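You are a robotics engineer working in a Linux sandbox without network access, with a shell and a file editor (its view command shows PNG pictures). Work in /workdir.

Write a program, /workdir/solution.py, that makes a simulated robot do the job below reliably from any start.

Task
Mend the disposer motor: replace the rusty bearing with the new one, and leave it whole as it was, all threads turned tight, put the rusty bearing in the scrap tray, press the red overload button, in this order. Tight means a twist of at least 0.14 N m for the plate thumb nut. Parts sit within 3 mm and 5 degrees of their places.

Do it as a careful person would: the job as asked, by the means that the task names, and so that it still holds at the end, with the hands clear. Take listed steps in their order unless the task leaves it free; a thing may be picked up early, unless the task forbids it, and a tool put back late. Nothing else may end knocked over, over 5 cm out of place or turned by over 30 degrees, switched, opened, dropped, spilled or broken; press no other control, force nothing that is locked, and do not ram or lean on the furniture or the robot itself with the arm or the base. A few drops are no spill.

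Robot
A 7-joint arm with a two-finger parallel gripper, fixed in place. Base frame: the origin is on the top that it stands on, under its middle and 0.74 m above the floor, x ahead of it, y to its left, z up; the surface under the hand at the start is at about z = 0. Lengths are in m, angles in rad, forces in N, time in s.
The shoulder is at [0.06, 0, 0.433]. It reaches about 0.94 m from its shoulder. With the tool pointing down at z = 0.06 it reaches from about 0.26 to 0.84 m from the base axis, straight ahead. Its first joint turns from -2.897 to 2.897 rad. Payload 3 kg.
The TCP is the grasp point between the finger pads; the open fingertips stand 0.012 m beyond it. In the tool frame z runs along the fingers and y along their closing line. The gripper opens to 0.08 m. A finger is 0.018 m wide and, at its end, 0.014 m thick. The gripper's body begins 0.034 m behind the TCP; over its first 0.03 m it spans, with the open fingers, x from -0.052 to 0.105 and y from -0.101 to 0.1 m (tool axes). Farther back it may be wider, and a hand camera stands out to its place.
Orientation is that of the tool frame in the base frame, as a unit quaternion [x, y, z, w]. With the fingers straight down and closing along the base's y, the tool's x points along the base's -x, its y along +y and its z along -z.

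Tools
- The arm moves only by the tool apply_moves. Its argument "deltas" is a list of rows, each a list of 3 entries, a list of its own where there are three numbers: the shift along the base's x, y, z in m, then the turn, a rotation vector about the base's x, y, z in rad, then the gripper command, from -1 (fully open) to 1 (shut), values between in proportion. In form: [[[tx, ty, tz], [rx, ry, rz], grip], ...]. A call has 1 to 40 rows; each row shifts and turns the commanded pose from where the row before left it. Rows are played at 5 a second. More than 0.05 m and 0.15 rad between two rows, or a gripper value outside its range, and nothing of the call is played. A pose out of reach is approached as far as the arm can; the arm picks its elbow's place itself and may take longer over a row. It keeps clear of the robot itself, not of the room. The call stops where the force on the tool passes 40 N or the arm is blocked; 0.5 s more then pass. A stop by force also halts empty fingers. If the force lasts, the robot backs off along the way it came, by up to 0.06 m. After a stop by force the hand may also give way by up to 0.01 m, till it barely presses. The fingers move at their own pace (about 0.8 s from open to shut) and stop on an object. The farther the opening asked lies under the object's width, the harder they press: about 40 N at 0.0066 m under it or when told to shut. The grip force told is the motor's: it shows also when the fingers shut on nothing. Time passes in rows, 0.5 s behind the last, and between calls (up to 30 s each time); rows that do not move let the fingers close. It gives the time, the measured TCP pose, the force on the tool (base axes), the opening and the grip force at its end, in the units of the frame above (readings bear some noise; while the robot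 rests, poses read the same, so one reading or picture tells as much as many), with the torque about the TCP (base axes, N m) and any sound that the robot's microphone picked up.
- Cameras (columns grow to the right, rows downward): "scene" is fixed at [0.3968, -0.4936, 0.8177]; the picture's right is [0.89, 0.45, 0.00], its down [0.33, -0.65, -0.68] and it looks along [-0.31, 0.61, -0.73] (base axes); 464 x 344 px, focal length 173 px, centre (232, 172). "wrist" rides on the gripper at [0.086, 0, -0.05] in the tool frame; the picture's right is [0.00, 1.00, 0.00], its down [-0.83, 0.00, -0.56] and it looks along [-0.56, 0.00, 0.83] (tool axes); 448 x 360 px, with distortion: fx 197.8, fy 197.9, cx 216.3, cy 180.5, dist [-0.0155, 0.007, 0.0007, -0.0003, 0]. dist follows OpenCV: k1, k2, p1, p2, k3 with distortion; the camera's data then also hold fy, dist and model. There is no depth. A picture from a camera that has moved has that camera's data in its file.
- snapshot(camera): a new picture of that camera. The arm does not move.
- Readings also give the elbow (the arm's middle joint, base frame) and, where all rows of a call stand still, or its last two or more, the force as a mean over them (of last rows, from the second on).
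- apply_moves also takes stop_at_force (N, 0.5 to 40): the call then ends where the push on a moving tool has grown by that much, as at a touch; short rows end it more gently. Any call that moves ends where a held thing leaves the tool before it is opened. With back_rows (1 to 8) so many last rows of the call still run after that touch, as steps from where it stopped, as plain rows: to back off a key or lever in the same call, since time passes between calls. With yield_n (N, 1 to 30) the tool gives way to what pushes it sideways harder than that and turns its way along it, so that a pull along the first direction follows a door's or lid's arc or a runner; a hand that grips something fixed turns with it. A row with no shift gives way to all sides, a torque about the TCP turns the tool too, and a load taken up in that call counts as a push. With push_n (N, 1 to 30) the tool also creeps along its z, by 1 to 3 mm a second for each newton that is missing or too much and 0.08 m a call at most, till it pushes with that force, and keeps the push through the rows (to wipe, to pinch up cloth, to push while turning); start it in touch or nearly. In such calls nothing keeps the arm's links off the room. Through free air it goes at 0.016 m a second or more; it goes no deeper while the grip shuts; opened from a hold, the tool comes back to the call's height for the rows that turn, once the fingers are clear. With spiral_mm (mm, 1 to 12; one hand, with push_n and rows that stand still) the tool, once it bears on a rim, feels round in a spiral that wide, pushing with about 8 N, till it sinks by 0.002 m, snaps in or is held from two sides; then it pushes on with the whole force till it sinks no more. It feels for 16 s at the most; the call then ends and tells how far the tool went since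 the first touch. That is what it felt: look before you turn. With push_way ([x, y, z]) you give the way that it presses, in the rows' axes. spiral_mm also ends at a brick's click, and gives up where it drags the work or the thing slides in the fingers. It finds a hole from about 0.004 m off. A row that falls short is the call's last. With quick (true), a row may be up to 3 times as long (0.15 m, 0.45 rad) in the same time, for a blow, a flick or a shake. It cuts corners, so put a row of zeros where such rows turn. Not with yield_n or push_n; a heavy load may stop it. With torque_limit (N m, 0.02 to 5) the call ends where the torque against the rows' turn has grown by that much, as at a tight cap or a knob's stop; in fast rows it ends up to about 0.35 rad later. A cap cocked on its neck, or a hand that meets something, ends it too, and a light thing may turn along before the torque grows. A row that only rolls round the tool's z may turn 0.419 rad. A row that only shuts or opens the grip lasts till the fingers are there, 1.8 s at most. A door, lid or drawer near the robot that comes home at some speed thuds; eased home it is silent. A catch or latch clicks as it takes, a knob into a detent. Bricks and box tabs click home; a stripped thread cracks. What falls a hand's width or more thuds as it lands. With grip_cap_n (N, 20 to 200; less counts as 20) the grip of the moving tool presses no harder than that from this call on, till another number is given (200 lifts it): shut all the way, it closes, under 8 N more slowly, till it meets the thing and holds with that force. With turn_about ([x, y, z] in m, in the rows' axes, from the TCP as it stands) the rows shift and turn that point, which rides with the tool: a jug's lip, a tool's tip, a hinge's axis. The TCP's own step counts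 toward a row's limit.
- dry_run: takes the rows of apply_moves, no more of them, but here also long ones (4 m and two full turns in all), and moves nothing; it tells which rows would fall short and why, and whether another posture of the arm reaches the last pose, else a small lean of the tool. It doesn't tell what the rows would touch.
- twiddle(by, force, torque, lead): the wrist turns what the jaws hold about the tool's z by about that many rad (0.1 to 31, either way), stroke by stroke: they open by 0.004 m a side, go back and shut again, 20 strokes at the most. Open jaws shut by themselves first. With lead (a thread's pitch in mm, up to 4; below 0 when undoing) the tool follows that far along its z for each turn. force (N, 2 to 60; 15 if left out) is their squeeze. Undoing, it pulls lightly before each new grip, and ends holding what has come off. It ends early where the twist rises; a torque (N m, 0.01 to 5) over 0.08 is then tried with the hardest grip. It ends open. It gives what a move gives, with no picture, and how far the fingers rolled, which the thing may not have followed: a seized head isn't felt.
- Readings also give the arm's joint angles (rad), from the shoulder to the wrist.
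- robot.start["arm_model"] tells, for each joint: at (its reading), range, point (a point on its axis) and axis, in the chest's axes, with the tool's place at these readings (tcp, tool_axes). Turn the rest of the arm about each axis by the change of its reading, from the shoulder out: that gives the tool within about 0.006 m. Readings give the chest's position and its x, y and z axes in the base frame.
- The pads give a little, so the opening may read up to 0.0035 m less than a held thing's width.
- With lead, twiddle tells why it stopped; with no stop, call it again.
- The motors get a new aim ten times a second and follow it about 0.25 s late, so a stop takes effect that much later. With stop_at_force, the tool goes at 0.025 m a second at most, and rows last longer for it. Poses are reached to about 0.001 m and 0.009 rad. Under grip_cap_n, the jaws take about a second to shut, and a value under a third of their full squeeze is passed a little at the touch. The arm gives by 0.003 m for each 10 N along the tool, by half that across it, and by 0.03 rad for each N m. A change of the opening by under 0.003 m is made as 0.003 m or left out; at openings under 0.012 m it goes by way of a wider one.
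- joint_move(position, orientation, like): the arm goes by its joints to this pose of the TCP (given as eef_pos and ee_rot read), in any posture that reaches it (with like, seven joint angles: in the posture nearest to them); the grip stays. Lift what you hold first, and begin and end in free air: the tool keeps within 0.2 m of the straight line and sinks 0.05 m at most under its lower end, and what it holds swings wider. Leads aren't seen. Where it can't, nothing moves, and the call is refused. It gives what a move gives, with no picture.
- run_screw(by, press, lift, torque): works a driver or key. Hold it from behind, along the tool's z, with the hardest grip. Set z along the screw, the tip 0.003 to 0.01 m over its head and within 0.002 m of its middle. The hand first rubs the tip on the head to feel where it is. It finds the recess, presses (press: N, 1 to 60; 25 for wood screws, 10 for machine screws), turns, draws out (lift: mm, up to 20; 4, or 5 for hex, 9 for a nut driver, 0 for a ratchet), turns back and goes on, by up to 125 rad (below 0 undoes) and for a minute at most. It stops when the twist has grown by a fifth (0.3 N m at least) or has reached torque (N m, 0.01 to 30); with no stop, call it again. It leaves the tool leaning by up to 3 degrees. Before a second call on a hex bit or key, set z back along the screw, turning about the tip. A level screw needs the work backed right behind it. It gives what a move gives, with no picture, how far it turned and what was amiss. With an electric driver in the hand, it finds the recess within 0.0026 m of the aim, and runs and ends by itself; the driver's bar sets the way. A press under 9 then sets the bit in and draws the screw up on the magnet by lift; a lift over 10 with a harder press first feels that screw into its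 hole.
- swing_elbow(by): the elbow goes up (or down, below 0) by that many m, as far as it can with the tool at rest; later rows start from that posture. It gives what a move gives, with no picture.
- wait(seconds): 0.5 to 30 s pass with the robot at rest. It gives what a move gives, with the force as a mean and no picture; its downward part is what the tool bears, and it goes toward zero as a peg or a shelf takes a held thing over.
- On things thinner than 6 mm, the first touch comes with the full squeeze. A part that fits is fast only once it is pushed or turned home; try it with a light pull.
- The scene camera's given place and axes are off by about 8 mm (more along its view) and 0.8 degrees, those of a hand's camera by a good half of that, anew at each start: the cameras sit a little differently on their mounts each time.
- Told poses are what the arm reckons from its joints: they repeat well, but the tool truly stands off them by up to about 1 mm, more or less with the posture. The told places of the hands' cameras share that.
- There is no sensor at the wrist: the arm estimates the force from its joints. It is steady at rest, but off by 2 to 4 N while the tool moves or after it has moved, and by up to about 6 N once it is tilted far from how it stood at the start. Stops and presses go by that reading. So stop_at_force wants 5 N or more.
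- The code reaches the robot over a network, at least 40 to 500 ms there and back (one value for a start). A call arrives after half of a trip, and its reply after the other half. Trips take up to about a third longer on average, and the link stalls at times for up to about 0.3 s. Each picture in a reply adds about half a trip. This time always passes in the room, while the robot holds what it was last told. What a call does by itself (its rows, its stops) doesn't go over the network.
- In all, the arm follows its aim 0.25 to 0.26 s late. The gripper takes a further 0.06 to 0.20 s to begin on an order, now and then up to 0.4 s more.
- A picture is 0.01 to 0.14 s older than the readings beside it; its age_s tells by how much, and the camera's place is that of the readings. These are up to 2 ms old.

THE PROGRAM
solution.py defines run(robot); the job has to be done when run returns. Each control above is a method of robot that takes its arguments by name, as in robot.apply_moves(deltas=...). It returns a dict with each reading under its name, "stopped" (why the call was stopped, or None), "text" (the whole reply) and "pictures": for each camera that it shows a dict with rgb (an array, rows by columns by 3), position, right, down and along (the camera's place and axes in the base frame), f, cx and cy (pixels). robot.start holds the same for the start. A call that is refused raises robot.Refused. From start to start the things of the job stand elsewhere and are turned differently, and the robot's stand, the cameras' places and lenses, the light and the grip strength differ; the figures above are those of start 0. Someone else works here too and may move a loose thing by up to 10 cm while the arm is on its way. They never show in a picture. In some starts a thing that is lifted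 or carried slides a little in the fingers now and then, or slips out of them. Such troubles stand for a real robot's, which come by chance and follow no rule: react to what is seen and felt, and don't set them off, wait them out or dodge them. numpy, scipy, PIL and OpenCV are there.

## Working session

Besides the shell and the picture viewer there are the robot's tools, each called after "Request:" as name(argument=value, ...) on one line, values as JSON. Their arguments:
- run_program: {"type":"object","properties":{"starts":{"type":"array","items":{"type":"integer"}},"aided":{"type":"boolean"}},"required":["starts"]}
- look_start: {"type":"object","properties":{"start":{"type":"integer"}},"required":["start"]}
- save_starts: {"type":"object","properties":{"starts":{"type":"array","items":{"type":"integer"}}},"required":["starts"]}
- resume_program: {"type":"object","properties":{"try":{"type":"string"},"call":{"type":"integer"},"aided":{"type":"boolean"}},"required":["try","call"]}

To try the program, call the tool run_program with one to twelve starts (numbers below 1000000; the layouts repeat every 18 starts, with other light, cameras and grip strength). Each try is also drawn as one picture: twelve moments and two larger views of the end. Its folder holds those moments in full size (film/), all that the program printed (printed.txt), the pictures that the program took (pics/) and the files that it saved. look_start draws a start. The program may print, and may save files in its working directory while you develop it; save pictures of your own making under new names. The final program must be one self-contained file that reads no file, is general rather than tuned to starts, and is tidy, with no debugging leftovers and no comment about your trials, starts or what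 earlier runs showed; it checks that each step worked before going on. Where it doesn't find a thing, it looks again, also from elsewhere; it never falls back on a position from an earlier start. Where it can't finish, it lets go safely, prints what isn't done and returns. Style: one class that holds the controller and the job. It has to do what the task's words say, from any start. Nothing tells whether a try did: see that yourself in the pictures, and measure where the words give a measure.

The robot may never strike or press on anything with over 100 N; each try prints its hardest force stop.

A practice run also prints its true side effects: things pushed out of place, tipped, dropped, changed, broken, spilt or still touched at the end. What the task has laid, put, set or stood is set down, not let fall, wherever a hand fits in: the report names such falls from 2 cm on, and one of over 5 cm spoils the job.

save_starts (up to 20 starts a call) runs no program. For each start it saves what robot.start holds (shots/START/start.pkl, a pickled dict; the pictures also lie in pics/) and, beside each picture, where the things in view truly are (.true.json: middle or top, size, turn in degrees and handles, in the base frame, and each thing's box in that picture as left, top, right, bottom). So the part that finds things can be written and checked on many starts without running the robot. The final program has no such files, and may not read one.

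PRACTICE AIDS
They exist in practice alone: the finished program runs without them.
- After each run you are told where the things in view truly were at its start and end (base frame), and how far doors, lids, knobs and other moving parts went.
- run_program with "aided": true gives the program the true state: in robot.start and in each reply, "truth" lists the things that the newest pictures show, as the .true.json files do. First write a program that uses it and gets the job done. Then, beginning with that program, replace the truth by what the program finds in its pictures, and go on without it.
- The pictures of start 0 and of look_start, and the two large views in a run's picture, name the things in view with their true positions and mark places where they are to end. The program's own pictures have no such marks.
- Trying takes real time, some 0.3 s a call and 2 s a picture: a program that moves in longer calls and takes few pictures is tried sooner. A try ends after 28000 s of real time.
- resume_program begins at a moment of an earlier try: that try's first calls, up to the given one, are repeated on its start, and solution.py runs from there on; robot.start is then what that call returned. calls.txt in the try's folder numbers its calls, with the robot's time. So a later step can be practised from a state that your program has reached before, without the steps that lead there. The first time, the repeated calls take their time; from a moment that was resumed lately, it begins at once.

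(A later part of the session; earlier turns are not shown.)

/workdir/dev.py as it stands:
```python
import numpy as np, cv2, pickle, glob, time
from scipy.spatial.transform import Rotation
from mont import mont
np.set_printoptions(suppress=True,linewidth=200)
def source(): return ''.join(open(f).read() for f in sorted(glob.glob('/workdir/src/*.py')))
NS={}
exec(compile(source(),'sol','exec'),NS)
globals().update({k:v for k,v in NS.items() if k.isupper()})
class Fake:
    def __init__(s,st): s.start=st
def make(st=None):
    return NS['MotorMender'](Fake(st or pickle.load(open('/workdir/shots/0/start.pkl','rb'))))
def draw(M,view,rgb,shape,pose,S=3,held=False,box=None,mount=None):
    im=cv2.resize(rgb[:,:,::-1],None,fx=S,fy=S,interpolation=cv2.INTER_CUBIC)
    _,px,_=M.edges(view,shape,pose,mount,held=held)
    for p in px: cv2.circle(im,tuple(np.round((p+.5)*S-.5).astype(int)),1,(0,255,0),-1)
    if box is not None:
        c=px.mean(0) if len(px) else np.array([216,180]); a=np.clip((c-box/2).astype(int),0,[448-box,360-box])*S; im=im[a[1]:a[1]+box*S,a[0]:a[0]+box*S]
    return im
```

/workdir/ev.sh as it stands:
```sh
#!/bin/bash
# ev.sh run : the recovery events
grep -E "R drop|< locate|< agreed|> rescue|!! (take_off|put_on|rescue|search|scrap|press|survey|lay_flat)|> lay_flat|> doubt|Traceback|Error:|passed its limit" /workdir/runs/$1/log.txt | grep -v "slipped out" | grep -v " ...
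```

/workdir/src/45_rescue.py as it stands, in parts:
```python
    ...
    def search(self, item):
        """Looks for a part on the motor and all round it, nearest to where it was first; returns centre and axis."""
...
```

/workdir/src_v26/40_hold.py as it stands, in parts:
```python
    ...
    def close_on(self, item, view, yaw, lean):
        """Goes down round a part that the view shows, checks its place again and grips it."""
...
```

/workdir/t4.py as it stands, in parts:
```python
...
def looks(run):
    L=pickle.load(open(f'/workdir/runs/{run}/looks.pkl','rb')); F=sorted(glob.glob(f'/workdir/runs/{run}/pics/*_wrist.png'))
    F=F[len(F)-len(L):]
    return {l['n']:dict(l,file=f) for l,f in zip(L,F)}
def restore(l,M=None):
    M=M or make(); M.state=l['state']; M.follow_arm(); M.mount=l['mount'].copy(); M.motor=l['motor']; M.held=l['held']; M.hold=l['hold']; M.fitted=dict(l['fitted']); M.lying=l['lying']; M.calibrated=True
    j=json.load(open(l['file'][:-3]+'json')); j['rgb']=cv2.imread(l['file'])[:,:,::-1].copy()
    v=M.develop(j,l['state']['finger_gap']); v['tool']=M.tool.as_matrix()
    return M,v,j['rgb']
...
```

Request:
run_program(starts=[0,1,2,3,4,5,6,7,8,10,11,14], aided=true)

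```text
start 0: the program ran to its end; ended at 1644 s after 972 calls; force stops 1, the hardest at 40 N; side effects: none; picture: runs/027_start0/film.png
truly, at the start (base frame, m): jammed disposer motor middle [0.482, 0.182, 0.083], turned -43.0 degrees; new bearing middle [0.244, 0.137, 0.01], turned -11.0 degrees; motor end plate middle [0.482, 0.182, 0.16], turned -43.0 degrees; plate thumb nut middle [0.432, 0.228, 0.16], turned -43.0 degrees; plate thumb nut middle [0.533, 0.135, 0.16], turned -43.0 degrees; jam scrap top [0.708, 0.22, 0.004], turned 19.0 degrees; red overload button middle [0.469, 0.123, 0.153], slid to -0.0 (shut 0.0, open 0.004); grinding chamber leaflet middle [0.615, 0.578, 0.813], turned 0.0 degrees
truly, at the end (base frame, m): jammed disposer motor middle [0.482, 0.182, 0.083], turned -43.0 degrees; motor end plate middle [0.482, 0.182, 0.16], turned -43.0 degrees; plate thumb nut middle [0.432, 0.229, 0.16], turned -179.0 degrees; plate thumb nut middle [0.533, 0.135, 0.16], turned 29.0 degrees; rusty bearing middle [0.708, 0.218, 0.01], turned -158.0 degrees; jam scrap top [0.708, 0.22, 0.004], turned 19.0 degrees; red overload button middle [0.469, 0.123, 0.153], slid to -0.0 (shut 0.0, open 0.004); spare bearing tray middle [0.244, 0.137, 0.006], turned -11.0 degrees; scrap tray middle [0.708, 0.22, 0.011], turned 19.0 degrees
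truly, parts that move: red overload button slides from 0 (shut) to 4 (open) mm: -0 at the start, -0 to 4 on the way, -0 at the end
all well

start 1: the program ran to its end; ended at 911 s after 440 calls; force stops 0; side effects: jam worn was dropped, not set down; rusty bearing was let fall 7 cm into its place; picture: runs/027_start1/film.png
truly, at the start (base frame, m): jammed disposer motor middle [0.46, 0.064, 0.083], turned -6.0 degrees; new bearing middle [0.256, 0.088, 0.01], turned 1.0 degrees; motor end plate middle [0.46, 0.064, 0.16], turned -6.0 degrees; plate thumb nut middle [0.391, 0.071, 0.16], turned -6.0 degrees; plate thumb nut middle [0.528, 0.057, 0.16], turned -6.0 degrees; jam scrap top [0.665, 0.113, 0.004], turned -21.0 degrees; red overload button middle [0.484, 0.009, 0.153], slid to -0.0 (shut 0.0, open 0.004)
truly, at the end (base frame, m): jammed disposer motor middle [0.459, 0.064, 0.083], turned -6.0 degrees; new bearing middle [0.256, 0.088, 0.01], turned 1.0 degrees; bronze collar middle [0.394, -0.142, 0.006], turned -87.0 degrees; motor end plate middle [0.643, -0.049, 0.01], turned 46.0 degrees; plate thumb nut middle [0.547, -0.13, 0.006], turned 54.0 degrees; plate thumb nut middle [0.477, -0.146, 0.006], turned 8.0 degrees; rusty bearing middle [0.48, 0.05, 0.126], turned 93.0 degrees; jam scrap top [0.665, 0.113, 0.004], turned -21.0 degrees; red overload button middle [0.484, 0.009, 0.153], slid to -0.0 (shut 0.0, open 0.004); spare bearing tray middle [0.256, 0.088, 0.006], turned 1.0 degrees; scrap tray middle [0.665, 0.113, 0.011], turned -21.0 degrees; blue work t-shirt middle [0.402, 0.377, 0.04], its own corners (two of the hem, then the upper outer ends) [[0.392, 0.26, 0.002], [0.383, 0.388, 0.002],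 [0.506, 0.276, 0.002], [0.331, 0.304, 0.001]], the middle of its top edge [0.426, 0.51, 0.005], 13% lying open
truly, parts that move: red overload button slides from 0 (shut) to 4 (open) mm: -0 at the start, -0 to -0 on the way, -0 at the end
EXC Enough()

start 2: the program ran to its end; ended at 1238 s after 569 calls; force stops 0; side effects: none; picture: runs/027_start2/film.png
truly, at the start (base frame, m): jammed disposer motor middle [0.272, 0.494, 0.083], turned 55.0 degrees; new bearing middle [0.057, 0.248, 0.01], turned 36.0 degrees; motor end plate middle [0.272, 0.494, 0.16], turned 55.0 degrees; plate thumb nut middle [0.232, 0.438, 0.16], turned 55.0 degrees; plate thumb nut middle [0.312, 0.55, 0.16], turned 55.0 degrees; jam scrap top [0.371, 0.698, 0.004], turned 66.0 degrees
truly, at the end (base frame, m): jammed disposer motor middle [0.272, 0.494, 0.083], turned 55.0 degrees; new bearing middle [0.243, 0.486, 0.129], turned -69.0 degrees; bronze collar middle [0.472, 0.577, 0.006], turned -15.0 degrees; motor end plate middle [0.497, 0.463, 0.01], turned 97.0 degrees; plate thumb nut middle [0.433, 0.348, 0.006], turned -78.0 degrees; plate thumb nut middle [0.368, 0.321, 0.006], turned -1.0 degrees; rusty bearing middle [0.323, 0.273, 0.006], turned -77.0 degrees; jam scrap top [0.371, 0.698, 0.004], turned 66.0 degrees; spare bearing tray middle [0.057, 0.248, 0.006], turned 36.0 degrees; blue work t-shirt middle [-0.089, 0.586, 0.04], its own corners (two of the hem, then the upper outer ends) [[-0.013, 0.496, 0.002], [-0.11, 0.58, 0.002], [0.056, 0.588, 0.002], [-0.087, 0.484, 0.001]], the middle of its top edge [-0.166, 0.697, 0.005], 13% lying open
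truly, parts that move: red overload button slides from 0 (shut) to 4 (open) mm: -0 at the start, -0 to -0 on the way, -0 at the end
EXC Enough()

start 3: the program ran to its end; ended at 1021 s after 599 calls; force stops 0; side effects: none; picture: runs/027_start3/film.png
truly, at the start (base frame, m): jammed disposer motor middle [0.48, 0.222, 0.083], turned -4.0 degrees; new bearing middle [0.219, 0.144, 0.01], turned 2.0 degrees; motor end plate middle [0.48, 0.222, 0.16], turned -4.0 degrees; plate thumb nut middle [0.411, 0.226, 0.16], turned -4.0 degrees; plate thumb nut middle [0.549, 0.217, 0.16], turned -4.0 degrees; jam scrap top [0.713, 0.228, 0.004], turned -20.0 degrees; red overload button middle [0.507, 0.168, 0.153], slid to -0.0 (shut 0.0, open 0.004)
truly, at the end (base frame, m): 
truly, parts that move: red overload button slides from 0 (shut) to 4 (open) mm: -0 at the start, -0 to -0 on the way, -0 at the end
EXC Enough()

start 4: the program ran to its end; ended at 1484 s after 862 calls; force stops 0; side effects: none; picture: runs/027_start4/film.png
truly, at the start (base frame, m): jammed disposer motor middle [0.183, 0.42, 0.083], turned 59.0 degrees; new bearing middle [-0.057, 0.262, 0.01], turned 17.0 degrees; motor end plate middle [0.183, 0.42, 0.16], turned 59.0 degrees; plate thumb nut middle [0.148, 0.361, 0.16], turned 59.0 degrees; plate thumb nut middle [0.219, 0.479, 0.16], turned 59.0 degrees; jam scrap top [0.348, 0.56, 0.004], turned 64.0 degrees; blue work t-shirt middle [-0.159, 0.515, 0.04], its own corners (two of the hem, then the upper outer ends) [[-0.084, 0.425, 0.002], [-0.18, 0.51, 0.002], [-0.015, 0.518, 0.002], [-0.158, 0.414, 0.001]], the middle of its top edge [-0.237, 0.626, 0.005],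 13% lying open; grinding chamber leaflet middle [-0.081, 0.738, 0.813], turned 45.0 degrees
truly, at the end (base frame, m): jammed disposer motor middle [0.183, 0.42, 0.083], turned 59.0 degrees; motor end plate middle [0.182, 0.42, 0.16], turned 59.0 degrees; plate thumb nut middle [0.148, 0.361, 0.16], turned 18.0 degrees; plate thumb nut middle [0.219, 0.479, 0.16], turned 21.0 degrees; rusty bearing middle [0.349, 0.56, 0.01], turned 51.0 degrees; jam scrap top [0.348, 0.561, 0.004], turned 64.0 degrees; red overload button middle [0.243, 0.419, 0.153], slid to -0.0 (shut 0.0, open 0.004); scrap tray middle [0.348, 0.561, 0.011], turned 64.0 degrees
truly, parts that move: red overload button slides from 0 (shut) to 4 (open) mm: -0 at the start, -0 to 4 on the way, -0 at the end
all well

start 5: the program ran to its end; ended at 856 s after 426 calls; force stops 0; side effects: jam worn was dropped, not set down; rusty bearing was let fall 8 cm into its place; picture: runs/027_start5/film.png
truly, at the start (base frame, m): jammed disposer motor middle [0.251, 0.47, 0.083], turned 54.0 degrees; new bearing middle [0.061, 0.25, 0.01], turned 56.0 degrees; motor end plate middle [0.251, 0.47, 0.16], turned 54.0 degrees; plate thumb nut middle [0.211, 0.414, 0.16], turned 54.0 degrees; plate thumb nut middle [0.292, 0.526, 0.16], turned 54.0 degrees; jam scrap top [0.419, 0.623, 0.004], turned 36.0 degrees; red overload button middle [0.311, 0.464, 0.153], slid to -0.0 (shut 0.0, open 0.004)
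truly, at the end (base frame, m): jammed disposer motor middle [0.251, 0.47, 0.083], turned 54.0 degrees; new bearing middle [0.061, 0.25, 0.01], turned 56.0 degrees; bronze collar middle [0.343, 0.293, 0.006], turned -66.0 degrees; motor end plate middle [0.475, 0.454, 0.01], turned 97.0 degrees; plate thumb nut middle [0.411, 0.328, 0.006], turned -53.0 degrees; plate thumb nut middle [0.396, 0.356, 0.006], turned 111.0 degrees; rusty bearing middle [0.223, 0.47, 0.125], turned 163.0 degrees; jam scrap top [0.419, 0.623, 0.004], turned 36.0 degrees; red overload button middle [0.311, 0.464, 0.153], slid to -0.0 (shut 0.0, open 0.004); scrap tray middle [0.419, 0.623, 0.011], turned 36.0 degrees; disposer motor leaflet middle [0.192, 0.833, 0.133], turned 45.0 degrees; spare bearing tray middle [0.061, 0.25, 0.006], turned 56.0 degrees
truly, parts that move: red overload button slides from 0 (shut) to 4 (open) mm: -0 at the start, -0 to -0 on the way, -0 at the end
EXC Enough()

start 6: the program ran to its end; ended at 1668 s after 938 calls; force stops 0; side effects: none; picture: runs/027_start6/film.png
truly, at the start (base frame, m): jammed disposer motor middle [0.174, 0.466, 0.083], turned -14.0 degrees; new bearing middle [0.044, 0.246, 0.01], turned 24.0 degrees; motor end plate middle [0.174, 0.466, 0.16], turned -14.0 degrees; plate thumb nut middle [0.107, 0.482, 0.16], turned -14.0 degrees; plate thumb nut middle [0.242, 0.45, 0.16], turned -14.0 degrees; jam scrap top [0.364, 0.692, 0.004], turned 55.0 degrees; grinding chamber leaflet middle [-0.01, 0.809, 0.813], turned 45.0 degrees
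truly, at the end (base frame, m): jammed disposer motor middle [0.175, 0.465, 0.083], turned -14.0 degrees; motor end plate middle [0.174, 0.465, 0.16], turned -13.0 degrees; plate thumb nut middle [0.108, 0.481, 0.16], turned -114.0 degrees; plate thumb nut middle [0.242, 0.449, 0.16], turned 177.0 degrees; rusty bearing middle [0.364, 0.694, 0.01], turned -98.0 degrees; jam scrap top [0.364, 0.692, 0.004], turned 55.0 degrees; red overload button middle [0.192, 0.407, 0.153], slid to -0.0 (shut 0.0, open 0.004); spare bearing tray middle [0.044, 0.246, 0.006], turned 24.0 degrees; blue work t-shirt middle [-0.089, 0.586, 0.04], its own corners (two of the hem, then the upper outer ends) [[-0.013, 0.496, 0.002], [-0.11, 0.58, 0.002], [0.056, 0.588, 0.002], [-0.087, 0.484, 0.001]], the middle of its top edge [-0.166, 0.697, 0.005], 13% lying open
truly, parts that move: red overload button slides from 0 (shut) to 4 (open) mm: -0 at the start, -0 to 4 on the way, -0 at the end
all well

start 7: the program ran to its end; ended at 840 s after 395 calls; force stops 0; side effects: none; picture: runs/027_start7/film.png
truly, at the start (base frame, m): jammed disposer motor middle [0.505, 0.115, 0.083], turned -5.0 degrees; new bearing middle [0.284, 0.132, 0.01], turned -34.0 degrees; motor end plate middle [0.505, 0.115, 0.16], turned -5.0 degrees; plate thumb nut middle [0.436, 0.12, 0.16], turned -5.0 degrees; plate thumb nut middle [0.574, 0.109, 0.16], turned -5.0 degrees; jam scrap top [0.779, 0.049, 0.004], turned 31.0 degrees; red overload button middle [0.531, 0.06, 0.153], slid to -0.0 (shut 0.0, open 0.004)
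truly, at the end (base frame, m): jammed disposer motor middle [0.504, 0.117, 0.083], turned -5.0 degrees; new bearing middle [0.284, 0.132, 0.01], turned -34.0 degrees; bronze collar middle [0.513, 0.09, 0.118], turned 42.0 degrees; motor end plate middle [0.561, -0.094, 0.01], turned 40.0 degrees; plate thumb nut middle [0.438, -0.071, 0.006], turned 66.0 degrees; rusty bearing middle [0.504, 0.117, 0.132], turned -18.0 degrees; jam scrap top [0.779, 0.049, 0.004], turned 31.0 degrees; spare bearing tray middle [0.284, 0.132, 0.006], turned -34.0 degrees; blue work t-shirt middle [0.402, 0.377, 0.04], its own corners (two of the hem, then the upper outer ends) [[0.392, 0.26, 0.002], [0.383, 0.388, 0.002], [0.506, 0.276, 0.002], [0.331, 0.304, 0.001]], the middle of its top edge [0.426, 0.51, 0.005], 13% lying open
truly, parts that move: red overload button slides from 0 (shut) to 4 (open) mm: -0 at the start, -0 to -0 on the way, -0 at the end
EXC Enough()

start 8: the program ran to its end; ended at 843 s after 448 calls; force stops 0; side effects: none; picture: runs/027_start8/film.png
truly, at the start (base frame, m): jammed disposer motor middle [0.523, 0.099, 0.083], turned -55.0 degrees; new bearing middle [0.239, 0.109, 0.01], turned -17.0 degrees; motor end plate middle [0.523, 0.099, 0.16], turned -55.0 degrees; plate thumb nut middle [0.483, 0.155, 0.16], turned -55.0 degrees; plate thumb nut middle [0.563, 0.043, 0.16], turned -55.0 degrees; jam scrap top [0.753, 0.209, 0.004], turned 5.0 degrees; red overload button middle [0.498, 0.044, 0.153], slid to -0.0 (shut 0.0, open 0.004)
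truly, at the end (base frame, m): jammed disposer motor middle [0.522, 0.098, 0.083], turned -55.0 degrees; new bearing middle [0.329, 0.163, 0.006], turned -17.0 degrees; bronze collar middle [0.631, -0.137, 0.006], turned -36.0 degrees; motor end plate middle [0.691, -0.03, 0.01], turned -134.0 degrees; plate thumb nut middle [0.585, -0.101, 0.006], turned 177.0 degrees; rusty bearing middle [0.451, -0.101, 0.006], turned -85.0 degrees; jam scrap top [0.753, 0.209, 0.004], turned 5.0 degrees; red overload button middle [0.497, 0.043, 0.153], slid to -0.0 (shut 0.0, open 0.004); disposer motor leaflet middle [0.761, 0.405, 0.133], turned 3.0 degrees; scrap tray middle [0.753, 0.209, 0.011], turned 5.0 degrees; blue work t-shirt middle [0.402, 0.427, 0.04], its own corners (two of the hem, then the upper outer ends) [[0.392, 0.31, 0.002], [0.383, 0.438, 0.002], [0.506, 0.326, 0.002], [0.331, 0.354, 0.001]], the middle of its top edge [0.426, 0.56, 0.005], 13% lying open
truly, parts that move: red overload button slides from 0 (shut) to 4 (open) mm: -0 at the start, -0 to -0 on the way, -0 at the end
EXC Enough()

start 10: the program ran to its end; ended at 1086 s after 525 calls; force stops 0; side effects: none; picture: runs/027_start10/film.png
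truly, at the start (base frame, m): jammed disposer motor middle [0.399, 0.15, 0.083], turned -6.0 degrees; new bearing middle [0.204, 0.156, 0.01], turned -4.0 degrees; motor end plate middle [0.399, 0.15, 0.16], turned -6.0 degrees; plate thumb nut middle [0.33, 0.157, 0.16], turned -6.0 degrees; plate thumb nut middle [0.467, 0.143, 0.16], turned -6.0 degrees; jam scrap top [0.629, 0.212, 0.004], turned -47.0 degrees; red overload button middle [0.423, 0.095, 0.153], slid to -0.0 (shut 0.0, open 0.004)
truly, at the end (base frame, m): jammed disposer motor middle [0.399, 0.15, 0.083], turned -6.0 degrees; new bearing middle [0.272, 0.232, 0.005], turned -4.0 degrees; bronze collar middle [0.543, -0.074, 0.006], turned -2.0 degrees; motor end plate middle [0.632, 0.029, 0.01], turned 51.0 degrees; plate thumb nut middle [0.479, -0.052, 0.006], turned -114.0 degrees; plate thumb nut middle [0.509, 0.017, 0.006], turned -41.0 degrees; rusty bearing middle [0.404, -0.068, 0.006], turned -35.0 degrees; jam scrap top [0.629, 0.212, 0.004], turned -47.0 degrees; spare bearing tray middle [0.204, 0.156, 0.006], turned -4.0 degrees; blue work t-shirt middle [0.352, 0.427, 0.04], its own corners (two of the hem, then the upper outer ends) [[0.342, 0.31, 0.002], [0.333, 0.438, 0.002], [0.456, 0.326, 0.002], [0.281, 0.354, 0.001]], the middle of its top edge [0.376, 0.56, 0.005], 13% lying open; scrap tray middle [0.629, 0.212, 0.011], turned -47.0 degrees
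truly, parts that move: red overload button slides from 0 (shut) to 4 (open) mm: -0 at the start, -0 to -0 on the way, -0 at the end
EXC Enough()

start 11: the program ran to its end; ended at 1396 s after 679 calls; force stops 1, the hardest at 40 N; side effects: none; picture: runs/027_start11/film.png
truly, at the start (base frame, m): jammed disposer motor middle [0.276, 0.47, 0.083], turned 65.0 degrees; new bearing middle [-0.009, 0.279, 0.01], turned 51.0 degrees; motor end plate middle [0.276, 0.47, 0.16], turned 65.0 degrees; plate thumb nut middle [0.246, 0.408, 0.16], turned 65.0 degrees; plate thumb nut middle [0.306, 0.532, 0.16], turned 65.0 degrees; jam scrap top [0.432, 0.621, 0.004], turned 45.0 degrees
truly, at the end (base frame, m): jammed disposer motor middle [0.276, 0.467, 0.083], turned 65.0 degrees; new bearing middle [0.276, 0.467, 0.132], turned -44.0 degrees; bronze collar middle [0.276, 0.467, 0.143], turned 170.0 degrees; motor end plate middle [0.455, 0.478, 0.011], turned 93.0 degrees; plate thumb nut middle [0.451, 0.352, 0.006], turned -34.0 degrees; plate thumb nut middle [0.388, 0.32, 0.006], turned -44.0 degrees; rusty bearing middle [0.339, 0.27, 0.006], turned -28.0 degrees; jam scrap top [0.432, 0.621, 0.004], turned 45.0 degrees; red overload button middle [0.336, 0.472, 0.153], slid to -0.0 (shut 0.0, open 0.004); scrap tray middle [0.432, 0.621, 0.011], turned 45.0 degrees; disposer motor leaflet middle [0.158, 0.85, 0.133], turned 29.0 degrees
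truly, parts that move: red overload button slides from 0 (shut) to 4 (open) mm: -0 at the start, -0 to -0 on the way, -0 at the end
EXC Enough()

start 14: the program ran to its end; ended at 1223 s after 715 calls; force stops 0; side effects: none; picture: runs/027_start14/film.png
truly, at the start (base frame, m): jammed disposer motor middle [0.516, 0.197, 0.083], turned 19.0 degrees; new bearing middle [0.191, 0.181, 0.01], turned 28.0 degrees; motor end plate middle [0.516, 0.197, 0.16], turned 19.0 degrees; plate thumb nut middle [0.451, 0.174, 0.16], turned 19.0 degrees; plate thumb nut middle [0.582, 0.22, 0.16], turned 19.0 degrees; jam scrap top [0.774, 0.2, 0.004], turned -38.0 degrees; red overload button middle [0.562, 0.158, 0.153], slid to -0.0 (shut 0.0, open 0.004)
truly, at the end (base frame, m): jammed disposer motor middle [0.516, 0.197, 0.083], turned 19.0 degrees; new bearing middle [0.716, 0.117, 0.006], turned -48.0 degrees; bronze collar middle [0.544, 0.188, 0.118], turned 158.0 degrees; motor end plate middle [0.565, -0.011, 0.01], turned 52.0 degrees; plate thumb nut middle [0.676, 0.052, 0.006], turned -109.0 degrees; plate thumb nut middle [0.435, -0.005, 0.006], turned 132.0 degrees; rusty bearing middle [0.686, -0.027, 0.006], turned -180.0 degrees; jam scrap top [0.774, 0.2, 0.004], turned -38.0 degrees; red overload button middle [0.562, 0.157, 0.153], slid to -0.0 (shut 0.0, open 0.004); scrap tray middle [0.774, 0.2, 0.011], turned -38.0 degrees; disposer motor leaflet middle [0.742, 0.468, 0.133], turned 1.0 degrees
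truly, parts that move: red overload button slides from 0 (shut) to 4 (open) mm: -0 at the start, -0 to -0 on the way, -0 at the end
EXC Enough()
```

```bash
cd /workdir && for r in $(ls -d runs/027_* | sed 's#runs/##'); do echo "== $r"; ./ev.sh $r 420 | sed -e "s/!! rescue ('the [a-z ]* could not be lifted')/MISS/g" -e 's/A0\.[0-9]* //g' | cut -c1-300; done
```

```text
== 027_start0
A1.34 
 drop far nut 0.101 A1.94 L0.79,z0.025,a0.96 RESC LAY A2.69 
 drop collar 0.024 L0.42,z0.126,a0.53 L0.58,z0.125,a0.54 RESC LAY A2.70 
 drop rusty bearing 0.046 L0.54,z0.129,a0.34 RESC LAY A2.55 
 drop new bearing 0.041 L0.70,z0.124,a0.90 RESC LAY A1.52 L0.76,z0.004,a0.99 
 drop collar 0.024 L0.56,z0.125,a0.02 RESC FORCE40 MISS L0.45,z0.125,a0.04 L0.41,z0.123,a0.04 L0.44,z0.128,a0.10 L0.27,z0.021,a0.99 L0.35,z0.022,a0.99 L0.26,z0.025,a0.94 L0.38,z0.028,a0.19 L0.47,z0.125,a0.00 L0.47,z0.125,a0.00 RESC LAY A2.69 
 drop plate 0.071 L0.45,z0.161,a0.98 L0.78,z0.161,a0.97 RESC LAY L0.61,z0.009,a0.99 

== 027_start1

 drop far nut 0.098 L0.74,z0.026,a0.92 RESC LAY A2.79 
 drop collar 0.043 L0.53,z0.125,a0.65 RESC LAY A2.89 
 drop rusty bearing 0.038 L0.33,z0.129,a0.46 L0.44,z0.129,a0.40 L0.33,z0.133,a0.71 L0.27,z0.031,a0.17 L0.28,z0.031,a0.15 L0.28,z0.031,a0.14 L0.34,z0.033,a0.09 L0.41,z0.129,a0.45 L0.39,z0.032,a0.55 RESC MISS L0.29,z0.127,a0.78 L0.33,z0.126,a0.70 L0.37,z0.135,a0.96 L0.27,z0.031,a0.22 L0.28,z0.032,a0.1

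== 027_start10
A1.74 
 drop far nut 0.172 A2.72 
 drop collar 0.041 L0.54,z0.127,a0.73 RESC LAY A2.92 
 drop rusty bearing 0.017 L0.53,z0.125,a0.85 RESC MISS L0.43,z0.124,a0.85 L0.28,z0.030,a0.24 L0.22,z0.033,a0.31 L0.29,z0.129,a0.86 L0.36,z0.031,a0.11 L0.31,z0.036,a0.10 L0.28,z0.033,a0.34 L0.45,z0.124,a0.87 L0.27,z0.033,a0.15 RESC LAY A2.45 
 drop new bearing 0.151 A2.93 L0.31,z0.015,a0.86 L0.38,z0.004,a0.99 A1.96 L0.31,z0.005,a0.99 A2.88 L0.09,z0.024,a0.20 L0.22,z0.030,a0.23 L0.24,z0.012,a0.95 L0.20,z0.027,a0.85 A2.84 L0.31,z0.011,a0.89 A2.1 L0.30,z0.007,a0.97 RESC MISS A2.82 L0.31,z0.012,a0.86 L0.29,z0.003,a1.00 A2.89 L0.09,z0.019,a0.

== 027_start11
A2.58 
 drop far nut 0.187 A2.79 
 drop collar 0.024 L0.70,z0.118,a0.99 RESC LAY A2.73 
 drop new bearing 0.247 A2.90 !! put_on ('the fingers did not get down round the new bearing') A2.88 L0.31,z0.007,a0.97 A2.75 L0.30,z0.007,a0.97 A2.14 L0.11,z0.147,a0.20 A2.93 L0.31,z0.017,a0.04 A1.86 L0.10,z0.025,a0.23 L0.09,z0.030,a0.15 L0.26,z0.138,a0.01 L0.21,z0.148,a0.04 A2.56 L0.30,z0.008,a0.9
 drop collar 0.037 L0.52,z0.125,a0.04 RESC LAY A2.74 FORCE40 
 drop plate 0.099 L0.38,z0.100,a0.04 L0.17,z0.026,a0.99 L0.35,z0.008,a1.00 L0.33,z0.077,a0.34 L0.37,z0.008,a1.00 L0.37,z0.078,a0.42 L0.40,z0.085,a0.00 L0.36,z0.007,a1.00 L0.26,z0.080,a0.27 RESC !! rescue ('the hand finds no way down to the place') L0.17,z0.029,a0.99 L0.36,z0.008,a0.99 L0.35,z0.008,a

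== 027_start14

 drop far nut 0.098 A1.42 L0.73,z0.024,a0.96 RESC LAY A2.45 
 drop collar 0.016 L0.56,z0.123,a0.75 RESC LAY A2.78 
 drop rusty bearing 0.017 L0.51,z0.127,a0.73 RESC LAY A2.49 
 drop new bearing 0.044 L0.57,z0.129,a0.57 RESC MISS L0.55,z0.124,a0.87 RESC MISS L0.44,z0.124,a0.86 L0.57,z0.124,a0.85 RESC LAY A2.99 
 drop collar 0.03 L0.66,z0.118,a0.99 RESC MISS L0.58,z0.119,a0.99 RESC MISS L0.45,z0.119,a0.99 L0.39,z0.118,a0.99 L0.31,z0.024,a0.93 L0.50,z0.124,a0.94 RESC MISS L0.37,z0.119,a0.99 L0.32,z0.118,a0.98 L0.33,z0.024,a0.92 L0.34,z0.139,a0.93 L0.31,z0.028,a0.20 L0.29,z0.027,

== 027_start2
A2.36 
 drop far nut 0.103 A2.62 L0.78,z0.006,a0.99 RESC LAY A2.75 
 drop collar 0.033 L0.55,z0.123,a0.78 RESC LAY A2.30 
 drop rusty bearing 0.033 L0.46,z0.129,a0.01 L0.27,z0.132,a0.07 L0.30,z0.031,a0.11 L0.33,z0.033,a0.18 L0.33,z0.034,a0.17 L0.21,z0.147,a0.12 L0.28,z0.035,a0.27 L0.49,z0.129,a0.00 L0.38,z0.130,a0.08 RESC LAY A2.54 
 drop new bearing 0.024 L0.73,z0.125,a0.95 RESC MISS L0.28,z0.128,a0.01 L0.29,z0.008,a0.98 L0.25,z0.009,a0.96 L0.32,z0.016,a0.02 L0.18,z0.025,a0.88 L0.29,z0.132,a0.06 L0.36,z0.021,a0.42 L0.15,z0.031,a0.09 L0.11,z0.008,a0.96 RESC MISS L0.14,z0.031,a0.04 L0.17,z0.027,a0.85 L0.27,z0.138,a0.04 L0.19,z0.

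== 027_start3
A2.92 
 drop far nut 0.086 L0.07,z0.154,a0.55 A2.71 
 drop collar 0.02 L0.54,z0.124,a0.75 RESC LAY A2.92 
 drop rusty bearing 0.048 L0.58,z0.123,a0.87 RESC LAY A2.67 !! put_on ('the new bearing was not gripped') A2.89 !! put_on ('the new bearing does not lie flat') A2.93 L0.34,z0.009,a0.95 A2.89 L0.37,z0.022,a0.82 L0.31,z0.008,a0.94 L0.13,z0.019,a0.11 L0.16,z0.166,a0.46 L0.23,z0.026,a0.39 L0.27,z0.016,a
 drop new bearing 0.021 L0.67,z0.125,a0.85 RESC LAY A2.99 !! put_on Enough() Traceback (most recent call last): 

== 027_start4
A2.38 
 drop far nut 0.215 A2.67 
 drop collar 0.019 L0.47,z0.125,a0.00 L0.45,z0.126,a0.00 L0.30,z0.030,a0.46 L0.46,z0.124,a0.03 L0.26,z0.026,a0.18 L0.32,z0.027,a0.16 L0.32,z0.022,a0.99 L0.57,z0.126,a0.06 L0.59,z0.126,a0.07 RESC LAY A2.81 
 drop rusty bearing 0.02 L0.55,z0.125,a0.86 RESC LAY A2.57 
 drop new bearing 0.026 L0.79,z0.129,a0.97 RESC LAY A1.76 
 drop collar 0.24 A2.87 
 drop plate 0.084 L0.18,z0.112,a0.64 L0.50,z0.078,a0.34 RESC LAY A2.21 

== 027_start5
A2.87 
 drop far nut 0.095 L0.28,z0.018,a0.90 A2.14 
 drop collar 0.029 L0.51,z0.125,a0.05 RESC LAY A2.82 
 drop rusty bearing 0.024 L0.58,z0.125,a0.83 RESC MISS L0.46,z0.125,a0.86 L0.39,z0.126,a0.85 L0.43,z0.033,a0.28 L0.28,z0.031,a0.12 L0.31,z0.033,a0.39 L0.36,z0.033,a0.14 L0.34,z0.033,a0.02 L0.47,z0.125,a0.87 L0.42,z0.125,a0.87 RESC MISS L0.36,z0.125,a0.81 L0.35,z0.125,a0.85 L0.32,z0.031,a0.12 A0.

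== 027_start6
A1.13 
 drop far nut 0.159 A2.68 
 drop collar 0.023 L0.58,z0.125,a0.06 RESC LAY A2.72 
 drop rusty bearing 0.024 L0.42,z0.124,a0.83 L0.47,z0.123,a0.92 L0.25,z0.034,a0.47 L0.39,z0.131,a0.74 L0.39,z0.031,a0.14 L0.24,z0.031,a0.16 L0.22,z0.032,a0.00 L0.47,z0.122,a0.90 L0.46,z0.122,a0.90 RESC LAY A2.25 
 drop new bearing 0.201 A2.46 
 drop collar 0.14 A1.01 L0.52,z0.011,a0.06 RESC LAY L0.52,z0.013,a0.09 RESC LAY A2.71 
 drop plate 0.036 L0.47,z0.175,a1.00 L0.39,z0.174,a0.99 L0.59,z0.175,a0.99 RESC LAY L0.59,z0.009,a0.99 !! scrap ('the rusty bearing is not seen where it lay') A1.42 L0.43,z0.009,a0.92 L0.34,z0.033,a0.18 A1.75 

== 027_start7
A2.47 
 drop far nut 0.197 A2.75 
 drop collar 0.017 L0.63,z0.118,a0.99 L0.63,z0.119,a0.99 RESC MISS L0.52,z0.118,a0.99 RESC MISS L0.41,z0.118,a0.99 L0.30,z0.031,a0.16 L0.36,z0.139,a0.98 L0.26,z0.022,a0.99 L0.27,z0.015,a0.20 L0.31,z0.027,a0.15 L0.29,z0.022,a0.99 L0.48,z0.118,a0.99 L0.46,z0.119,a0.99 RESC !! rescue ('th

== 027_start8
A1.68 
 drop far nut 0.184 A2.59 
 drop collar 0.024 L0.59,z0.125,a0.65 RESC MISS L0.50,z0.118,a0.98 RESC LAY A2.93 
 drop new bearing 0.204 A2.88 !! put_on ('the fingers did not get down round the new bearing') A2.62 L0.30,z0.011,a0.91 A2.91 L0.22,z0.011,a0.92 A1.59 L0.27,z0.007,a0.97 A1.53 L0.18,z0.142,a0.69 L0.01,z0.015,a0.02 L0.27,z0.143,a0.20 L0.22,z0.023,a0.93 A1.74 L0.30,z0.006,a0.98 A1.65 L0.29,z0.007,a0.9
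```

```bash
cd /workdir && f(){ awk '/R drop new bearing/{p=1} p' runs/$1/log.txt | grep -v "dry\|sightings\|^ *fit" | awk '/> take_up/{q=1} q' | head -$2 | sed -E 's/ j=\[[^]]*\]//; s/\(.er motor[^)]*\)//; s/\((.[a-z ]*(plate|nut|collar|scrap|button|rusty bearing)).[^)]*\)//g' | cut -c1-210; }; f 027_start8 22; echo; f 027_start11 1; awk '/R drop new bearing/{p=1} p' runs/027_start11/log.txt | grep -o "'new bearing', [^)]*" | sed -n '1p;8p'; grep -o "'[a-z ]*bearing tray', [^)]*" runs/027_start11/log.txt | head -1;  awk '/R drop new bearing/{p=1} p' runs/027_start10/log.txt | grep -o "'new bearing', [^)]*" | sed -n '1p;8p'
```

```text
 > take_up {name:new bearing,pose:[0.3279 0.1619 0.0000 0.0000 0.0000 0.0000],lost:False,misses:()}
  #324 apply t=573 n=3  p=[0.3687 0.1281 0.2494] f=[-0.8,-1.2,-0.1] tz=0.04 gap=0.0486
  #326 apply t=577 n=13  p=[0.3302 0.1625 0.2144] f=[1.4,-0.5,0.2] tz=-0.02 gap=0.0486
  #328 apply t=580 n=6  p=[0.3289 0.1616 0.0794] f=[-1.2,-1.3,-0.7] tz=0.05 gap=0.0486
  < go_down [0.3279 0.1619 0.0138 1.9000 0.0000]
  #329 snap ('disposer motor', [0.522, 0.098, 0.083], -55.0) ('new bearing', [0.329, 0.163, 0.006], -17.0)   ('e bearing tray', [0.239, 0.109, 0.006], -17.0) 
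  > close_on {name:new bearing,pose:[0.3289 0.1630 0.0000 0.0000 0.0000 0.0000],lost:False,misses:()} view329 1.9 0
   #330 apply t=581 n=3  p=[0.3297 0.1624 0.0386] f=[0.4,-0.3,-0.5] tz=0.03 gap=0.0486
   #331 snap ('disposer motor', [0.522, 0.098, 0.083], -55.0) ('new bearing', [0.329, 0.163, 0.006], -17.0)   ('e bearing tray', [0.239, 0.109, 0.006], -17.0) 
   #332 apply t=583 n=2  p=[0.3297 0.1623 0.0341] f=[1.4,1.2,1.1] tz=0.14 gap=0.0486
   #333 apply t=584 n=8 {'stop_at_force': 8} p=[0.3303 0.1627 0.0235] f=[0.7,-1.0,2.8] tz=-0.03 gap=0.0486 stopped in row 6: the force on the tool changed by as much as was asked; the commanded pose now lies on
   !! close_on RuntimeError('the fingers did not get down round the new bearing')
  !! take_up RuntimeError('the fingers did not get down round the new bearing')
 !! put_on RuntimeError('the fingers did not get down round the new bearing')
#334 apply t=587 n=9  p=[0.3290 0.1628 0.2149] f=[-1.3,0.2,-0.6] tz=-0.08 gap=0.0486
#335 swing t=588 n=0 {'by': 0.2} p=[0.3290 0.1629 0.2149] f=[-1.2,0.3,-0.6] tz=-0.07 gap=0.0486 out of reach, approached as far as the arm can: row 1
> search {name:new bearing,pose:[0.3288 0.1628 0.0001 0.0000 0.0000 0.0000],lost:True,misses:(([0.3288 0.1628 0.0056],1.9))}
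 #336 apply t=590 n=3  p=[0.3290 0.1629 0.2149] f=[-1.2,0.2,-0.6] tz=-0.08 gap=0.0797
 #337 apply t=592 n=11  p=[0.3441 0.2226 0.2503] f=[-0.7,-1.9,-1.0] tz=0.04 gap=0.0797
 #338 snap ('disposer motor', [0.522, 0.098, 0.083], -55.0) ('new bearing', [0.329, 0.163, 0.006], -17.0)     ('e bearing tray', [0.239, 0.109, 0.006], -17.0)
 #339 apply t=594 n=4  p=[0.4314 0.1878 0.2497] f=[-1.3,-2.5,-2.5] tz=-0.06 gap=0.0797
 #340 snap ('disposer motor', [0.522, 0.098, 0.083], -55.0) ('new bearing', [0.329, 0.163, 0.006], -17.0)        ('e bearing tray', [0.239, 0.109, 0.006], -17.0) 

 > take_up {name:new bearing,pose:[0.0615 0.3479 0.0000 0.0000 0.0000 0.0000],lost:False,misses:()}
'new bearing', [0.061, 0.347, 0.006], 28.0
'new bearing', [0.061, 0.347, 0.006], 28.0
'e bearing tray', [-0.009, 0.279, 0.006], 51.0
'new bearing', [0.273, 0.232, 0.006], -4.0
'new bearing', [0.273, 0.232, 0.006], -4.0
```

```bash
cd /workdir && awk '/> put_on bearing/{p=1} p' runs/027_start3/log.txt | grep -v "dry" | head -32 | sed -E 's/ j=\[[^]]*\]//; s/\(.[a-z ]*motor[^)]*\)//; s/\((.[a-z ]*(plate|nut|collar|scrap|button|rusty bearing)).[^)]*\)//g' | cut -c1-200; grep -n "left the tool" runs/027_start3/log.txt | cut -c1-100
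```

```text
> put_on bearing new bearing
 > take_up {name:new bearing,pose:[0.2183 0.1435 0.0040 0.0000 0.0000 0.0000],lost:False,misses:()}
  #315 apply t=584 n=3  p=[0.5624 -0.0915 0.2500] f=[-0.4,-4.4,0.6] tz=-0.03 gap=0.0488
  #329 apply t=592 n=22  p=[0.2933 0.2111 0.2146] f=[-0.4,-2.0,1.9] tz=0.11 gap=0.0488
  #331 apply t=596 n=6  p=[0.2181 0.1429 0.0821] f=[0.0,-1.8,-0.5] tz=0.10 gap=0.0488
  < go_down [0.2183 0.1435 0.0178 2.7000 0.0000]
  #332 snap  ('new bearing', [0.219, 0.144, 0.01], 2.0)   ('e bearing tray', [0.219, 0.144, 0.006], 2.0)
  sightings view332 ((0.9693,[0.2188 0.1438 0.0043 0.0000 0.0000 0.0000]))
  > close_on {name:new bearing,pose:[0.2188 0.1438 0.0040 0.0000 0.0000 0.0000],lost:False,misses:()} view332 2.7 0
   fit (view332) d= [-0.0, 0.0, 0.2, 0.0, 0.0, 0.0] 0.97
   #333 apply t=597 n=2  p=[0.2190 0.1426 0.0424] f=[-1.2,-1.2,1.2] tz=0.02 gap=0.0488
   #334 snap  ('new bearing', [0.192, 0.151, 0.01], 1.0)   ('e bearing tray', [0.218, 0.144, 0.006], 2.0)
   fit (view332,view334) d= [0.0, -0.0, 0.1, 0.0, 0.0, 0.0] 0.53
   #335 apply t=599 n=2  p=[0.2194 0.1428 0.0369] f=[0.3,-1.5,1.0] tz=0.09 gap=0.0488
   #336 apply t=601 n=8 {'stop_at_force': 8} p=[0.2192 0.1428 0.0169] f=[0.5,-2.6,0.6] tz=0.04 gap=0.0488
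   #337 apply t=602 n=2  p=[0.2185 0.1443 0.0179] f=[1.2,-2.7,0.8] tz=0.00 gap=0.0488
   #338 apply t=603 n=2  p=[0.2186 0.1441 0.0179] f=[0.8,-2.4,-0.1] tz=0.03 gap=0.0488
   #339 apply t=605 n=4  p=[0.2192 0.1437 0.0179] f=[1.0,-1.2,0.4] tz=0.12 gap=0.0
   !! close_on RuntimeError('the new bearing was not gripped')
  !! take_up RuntimeError('the new bearing was not gripped')
 !! put_on RuntimeError('the new bearing was not gripped')
#340 apply t=607 n=3  p=[0.2192 0.1437 0.0178] f=[1.0,-1.2,0.4] tz=0.13 gap=0.0141
#341 apply t=609 n=9  p=[0.2934 0.2109 0.2159] f=[-1.2,-1.7,-1.2] tz=0.01 gap=0.0141
#342 swing t=611 n=0 {'by': 0.2} p=[0.2937 0.2107 0.2151] f=[-1.9,-0.9,-0.1] tz=-0.04 gap=0.0141 out of reach, approached as far as the arm can: row 1
> search {name:new bearing,pose:[0.2188 0.1438 0.0043 0.0000 0.0000 0.0000],lost:True,misses:(([0.2188 0.1438 0.0098],2.7))}
 #343 apply t=613 n=3  p=[0.2937 0.2108 0.2151] f=[-2.0,-0.9,-0.2] tz=-0.04 gap=0.08
 #344 apply t=616 n=15  p=[0.2287 0.2472 0.2502] f=[1.5,-2.3,-2.0] tz=-0.01 gap=0.08
 #345 snap  ('new bearing', [0.192, 0.151, 0.01], 1.0)     ('e bearing tray', [0.218, 0.144, 0.006], 2.0)
 #346 apply t=618 n=4  p=[0.2976 0.1957 0.2502] f=[0.1,-2.4,0.0] tz=0.08 gap=0.08
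 #347 snap  ('new bearing', [0.192, 0.151, 0.01], 1.0)      ('e bearing tray', [0.218, 0.144, 0.006], 2.0)
 #348 apply t=620 n=3  p=[0.3172 0.1533 0.2499] f=[-0.9,-1.7,-0.3] tz=-0.02 gap=0.08
 #349 snap  ('new bearing', [0.192, 0.151, 0.01], 1.0)     ('e bearing tray', [0.218, 0.144, 0.006], 2.0)
```

```bash
cd /workdir && python3 - <<'E'
import re,glob,collections,numpy as np
Z=collections.defaultdict(list);S=collections.defaultdict(list)
for f in glob.glob('runs/02[4-7]_*/log.txt'):
    T=open(f).read()
    for m in re.finditer(r'> take_up \{name:([a-z ]+),pose:\[\S+ \S+ (\S+)[^>]*?sightings view\d+ \(\(([0-9.]+),\[\S+ \S+ (\S+)[^>]*> close_on[^!>]*?fit \(view\d+,view\d+\) d= \[[^]]*\] ([0-9.]+)',T):
        n=m.group(1).split()[-1] if 'nut' in m.group(1) else m.group(1)
        Z[n].append((float(m.group(4))-float(m.group(2)))*1000); S[n].append(float(m.group(5)))
for n in Z: print(n,len(Z[n]),'dz',np.percentile(Z[n],[0,5,50,95,100]).round(1),'share',np.sort(S[n])[:6],np.median(S[n]))
E
cat > t31.py <<'E'
from t4 import *
import re
for a in sys.argv[1:]:
    run,name,k=a.split(':'); T=open(f'runs/{run}/log.txt').read(); L=looks(run)
    U=T[[m.start() for m in re.finditer('R drop '+name,T)][int(k)]:]
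    for m in list(re.finditer(r'> rescue .*\} \[([^]]*)\] \[([^]]*)\]',U))[:3]:
            ns=[int(x) for x in re.findall(r'#(\d+) snap',U[:m.start()])]; M,v,_=restore(L[ns[-1]]); o=np.r_[M.motor[:2],0]
            t=next((t for k in ns[::-1] for t in L[k]['truth'] if name[:5] in t['name'] and 'tray' not in t['name']),None)
            c=np.array(m.group(1).split(),float); a=np.array(m.group(2).split(),float)
            loc=lambda p:'r%.1f az%.0f z%.1f'%(np.hypot(*(p-o)[:2])*1e3,np.degrees(np.arctan2(*(p-o)[1::-1])),p[2]*1e3)
            print(run,name,'true',t and (loc(np.array(t['centre'])),t.get('tilt')),'est',loc(c),'axis az%.0f z%.2f'%(np.degrees(np.arctan2(a[1],a[0])),a[2]),'motor yaw %.0f'%np.degrees(M.motor[3]))
            for l in U[m.end():].split('\n')[1:22]:
                if '!!' in l or 'lay_flat' in l: print('   ',l.strip()[:12]); break
                if 'go_down' in l: print('    yaw %.0f'%np.degrees(float(l.split()[-2])),end='')
                if "'stop_at_force': 8" in l or ' n=4  ' in l or ('go_down' not in l and "'stop_at_force': 15" in l): print(' |',loc(np.array(re.search(r'p=\[([^]]*)',l).group(1).split(),float)-(0,0,.012)),re.search(r'gap=\S*',l).group(0),'STOP'*('stopped' in l),end='')
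E
python3 t31.py 027_start7:collar:0 027_start14:collar:1 "027_start5:rusty:0" "027_start2:new bea:0" "027_start14:new bea:0" "027_start10:rusty:0" 027_start0:collar:1
```

```text
new bearing 40 dz [-0.8 -0.5  0.1  1.4  4.1] share [0.26 0.53 0.57 0.58 0.6  0.64] 0.745
collar 24 dz [-2.4 -2.2 -0.9  0.3  0.4] share [0.38 0.72 0.74 0.74 0.75 0.75] 0.77
plate 20 dz [-0.9 -0.5 -0.2  0.1  0.2] share [0.6  0.61 0.61 0.61 0.62 0.63] 0.655
nut 34 dz [-1.4 -1.1 -0.4  0.5  0.5] share [0.68 0.7  0.7  0.7  0.7  0.72] 0.79
rusty bearing 15 dz [-1.5 -1.4 -0.9 -0.2  0.2] share [0.54 0.75 0.78 0.78 0.79 0.8 ] 0.82
027_start7 collar true ('r28.3 az-73 z118.0', 0) est r28.5 az-74 z119.0 axis az140 z1.00 motor yaw -5
 | r18.2 az-74 z193.4 gap=0.0399     yaw -74 | r17.7 az-72 z127.7 gap=0.0399 STOP | r23.5 az-74 z127.7 gap=0.0     !! rescue Ru
027_start7 collar true ('r27.1 az-74 z118.0', 0) est r26.7 az-74 z118.4 axis az118 z1.00 motor yaw -5
 | r17.8 az-75 z192.4 gap=0.0399     yaw -74 | r18.0 az-73 z129.5 gap=0.0399 STOP | r22.0 az-74 z129.4 gap=0.0     !! rescue Ru
027_start7 collar true ('r25.2 az-73 z118.0', 0) est r24.7 az-74 z118.5 axis az-43 z1.00 motor yaw -5
 | r25.4 az-75 z192.7 gap=0.0399     yaw 140 | r24.4 az-73 z137.4 gap=0.0399 STOP | r24.3 az-73 z137.5 gap=0.0     !! rescue Ru
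027_start14 collar true ('r28.7 az-18 z118.0', 0) est r28.7 az-18 z118.8 axis az-6 z1.00 motor yaw 20
 | r17.6 az-19 z192.9 gap=0.0403     yaw -18 | r17.9 az-17 z128.3 gap=0.0402 STOP | r17.9 az-17 z128.2 gap=0.0     !! rescue Ru
027_start14 collar true ('r28.7 az-18 z118.0', 0) est r28.3 az-18 z119.1 axis az11 z1.00 motor yaw 20
 | r17.5 az-19 z192.0 gap=0.0398     yaw -18 | r18.2 az-18 z127.9 gap=0.0397 STOP | r17.7 az-19 z127.4 gap=0.0     !! rescue Ru
027_start14 collar true ('r28.7 az-18 z118.0', 0) est r28.2 az-15 z124.6 axis az45 z0.94 motor yaw 20
 | r31.9 az-1 z193.1 gap=0.0398     yaw 53 | r31.5 az-1 z132.9 gap=0.0398  | r31.8 az-1 z131.8 gap=0.0     !! rescue Ru
027_start5 rusty true ('r29.2 az-159 z125.0', 149) est r29.5 az-159 z125.4 axis az29 z0.84 motor yaw 54
 | r29.9 az-159 z192.9 gap=0.0489     yaw 26 | r29.3 az-159 z132.0 gap=0.0489  | r27.5 az-160 z136.7 gap=0.0     !! rescue Ru
027_start5 rusty true ('r28.5 az-163 z125.0', 151) est r29.3 az-164 z125.3 axis az19 z0.87 motor yaw 54
 | r29.5 az-161 z193.8 gap=0.0489     yaw -1 | r29.3 az-165 z135.2 gap=0.0489 STOP | r28.4 az-165 z136.4 gap=0.0     !! rescue Ru
027_start2 new bea true ('r25.4 az-153 z127.0', 18) est r25.6 az-154 z125.9 axis az-166 z0.95 motor yaw 55
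 | r14.1 az-158 z194.2 gap=0.049     yaw 206 | r14.1 az-157 z125.8 gap=0.045 STOP | r13.7 az-157 z126.2 gap=0.0322  | r15.2 az-153 z183.6 gap=0.0 STOP    !! rescue Ru
027_start2 new bea true ('r30.8 az-164 z129.0', 90) est r265.3 az-6 z21.8 axis az6 z0.43 motor yaw 55
 | r267.3 az-6 z60.8 gap=0.049     yaw 5 | r265.4 az-6 z16.2 gap=0.049  | r265.3 az-6 z15.9 gap=0.0     !! rescue Ru
027_start14 new bea true ('r22.5 az-68 z130.0', 124) est r22.9 az-66 z129.7 axis az-91 z0.57 motor yaw 20
 | r19.9 az-64 z192.4 gap=0.049     yaw 91 | r20.5 az-64 z146.4 gap=0.049 STOP | r20.3 az-64 z146.3 gap=0.0     !! rescue Ru
027_start14 new bea true ('r25.9 az-73 z125.0', 154) est r26.0 az-72 z124.9 axis az-68 z0.88 motor yaw 20
 | r26.1 az-72 z192.7 gap=0.049     yaw -61 | r26.1 az-71 z132.0 gap=0.049  | r26.4 az-64 z136.6 gap=0.0     !! rescue Ru
027_start14 new bea true ('r24.8 az-89 z125.0', 151) est r24.6 az-95 z124.5 axis az-50 z0.85 motor yaw 20
 | r13.5 az-98 z193.5 gap=0.049     yaw 85 | r14.2 az-94 z127.0 gap=0.0459 STOP | r14.4 az-91 z126.8 gap=0.0328  | r14.4 az-94 z192.1 gap=0.0328     > lay_flat
027_start10 rusty true ('r28.6 az-95 z125.0', 150) est r29.5 az-95 z125.1 axis az90 z0.86 motor yaw -6
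 | r29.6 az-98 z193.9 gap=0.0489     yaw 91 | r29.0 az-95 z132.3 gap=0.0489  | r27.2 az-93 z135.9 gap=0.0     !! rescue Ru
027_start10 rusty true ('r28.5 az-89 z125.0', 150) est r28.7 az-88 z124.3 axis az95 z0.88 motor yaw -6
 | r18.3 az-88 z193.7 gap=0.0489     yaw 92 | r17.5 az-86 z126.8 gap=0.039 STOP | r17.5 az-86 z126.6 gap=0.0327  | r17.8 az-87 z192.4 gap=0.0327     > lay_flat
027_start10 rusty true ('r218.5 az-89 z6.0', 180) est r151.4 az147 z4.4 axis az-62 z1.00 motor yaw -6
 | r150.3 az148 z45.7 gap=0.0489     yaw -38 | r151.7 az147 z11.2 gap=0.0489 STOP | r151.7 az147 z11.3 gap=0.0     !! rescue Ru
027_start0 collar true ('r26.6 az-16 z125.0', 90) est r26.8 az-18 z125.6 axis az-21 z0.03 motor yaw -43
 | r23.4 az-18 z193.0 gap=0.0396     yaw 162 | r22.4 az-15 z128.6 gap=0.0326 STOP | r25.4 az-13 z137.5 gap=0.0 STOP    !! rescue Ru
027_start0 collar true ('r27.9 az-9 z125.0', 90) est r27.9 az-11 z125.4 axis az-19 z0.00 motor yaw -43
 | r21.7 az-9 z193.0 gap=0.04     yaw -11 | r21.5 az-10 z126.7 gap=0.033 STOP | r21.5 az-9 z126.2 gap=0.024  | r21.9 az-9 z192.6 gap=0.024     > lay_flat
027_start0 collar true ('r0.8 az43 z143.0', 0) est r74.3 az-41 z161.2 axis az-32 z0.98 motor yaw -43
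 | r73.4 az-40 z199.7 gap=0.059     yaw 150 | r74.5 az-40 z157.6 gap=0.059 STOP | r74.6 az-40 z157.7 gap=0.0436  | r74.1 az-41 z200.4 gap=0.0436     > lay_flat
```

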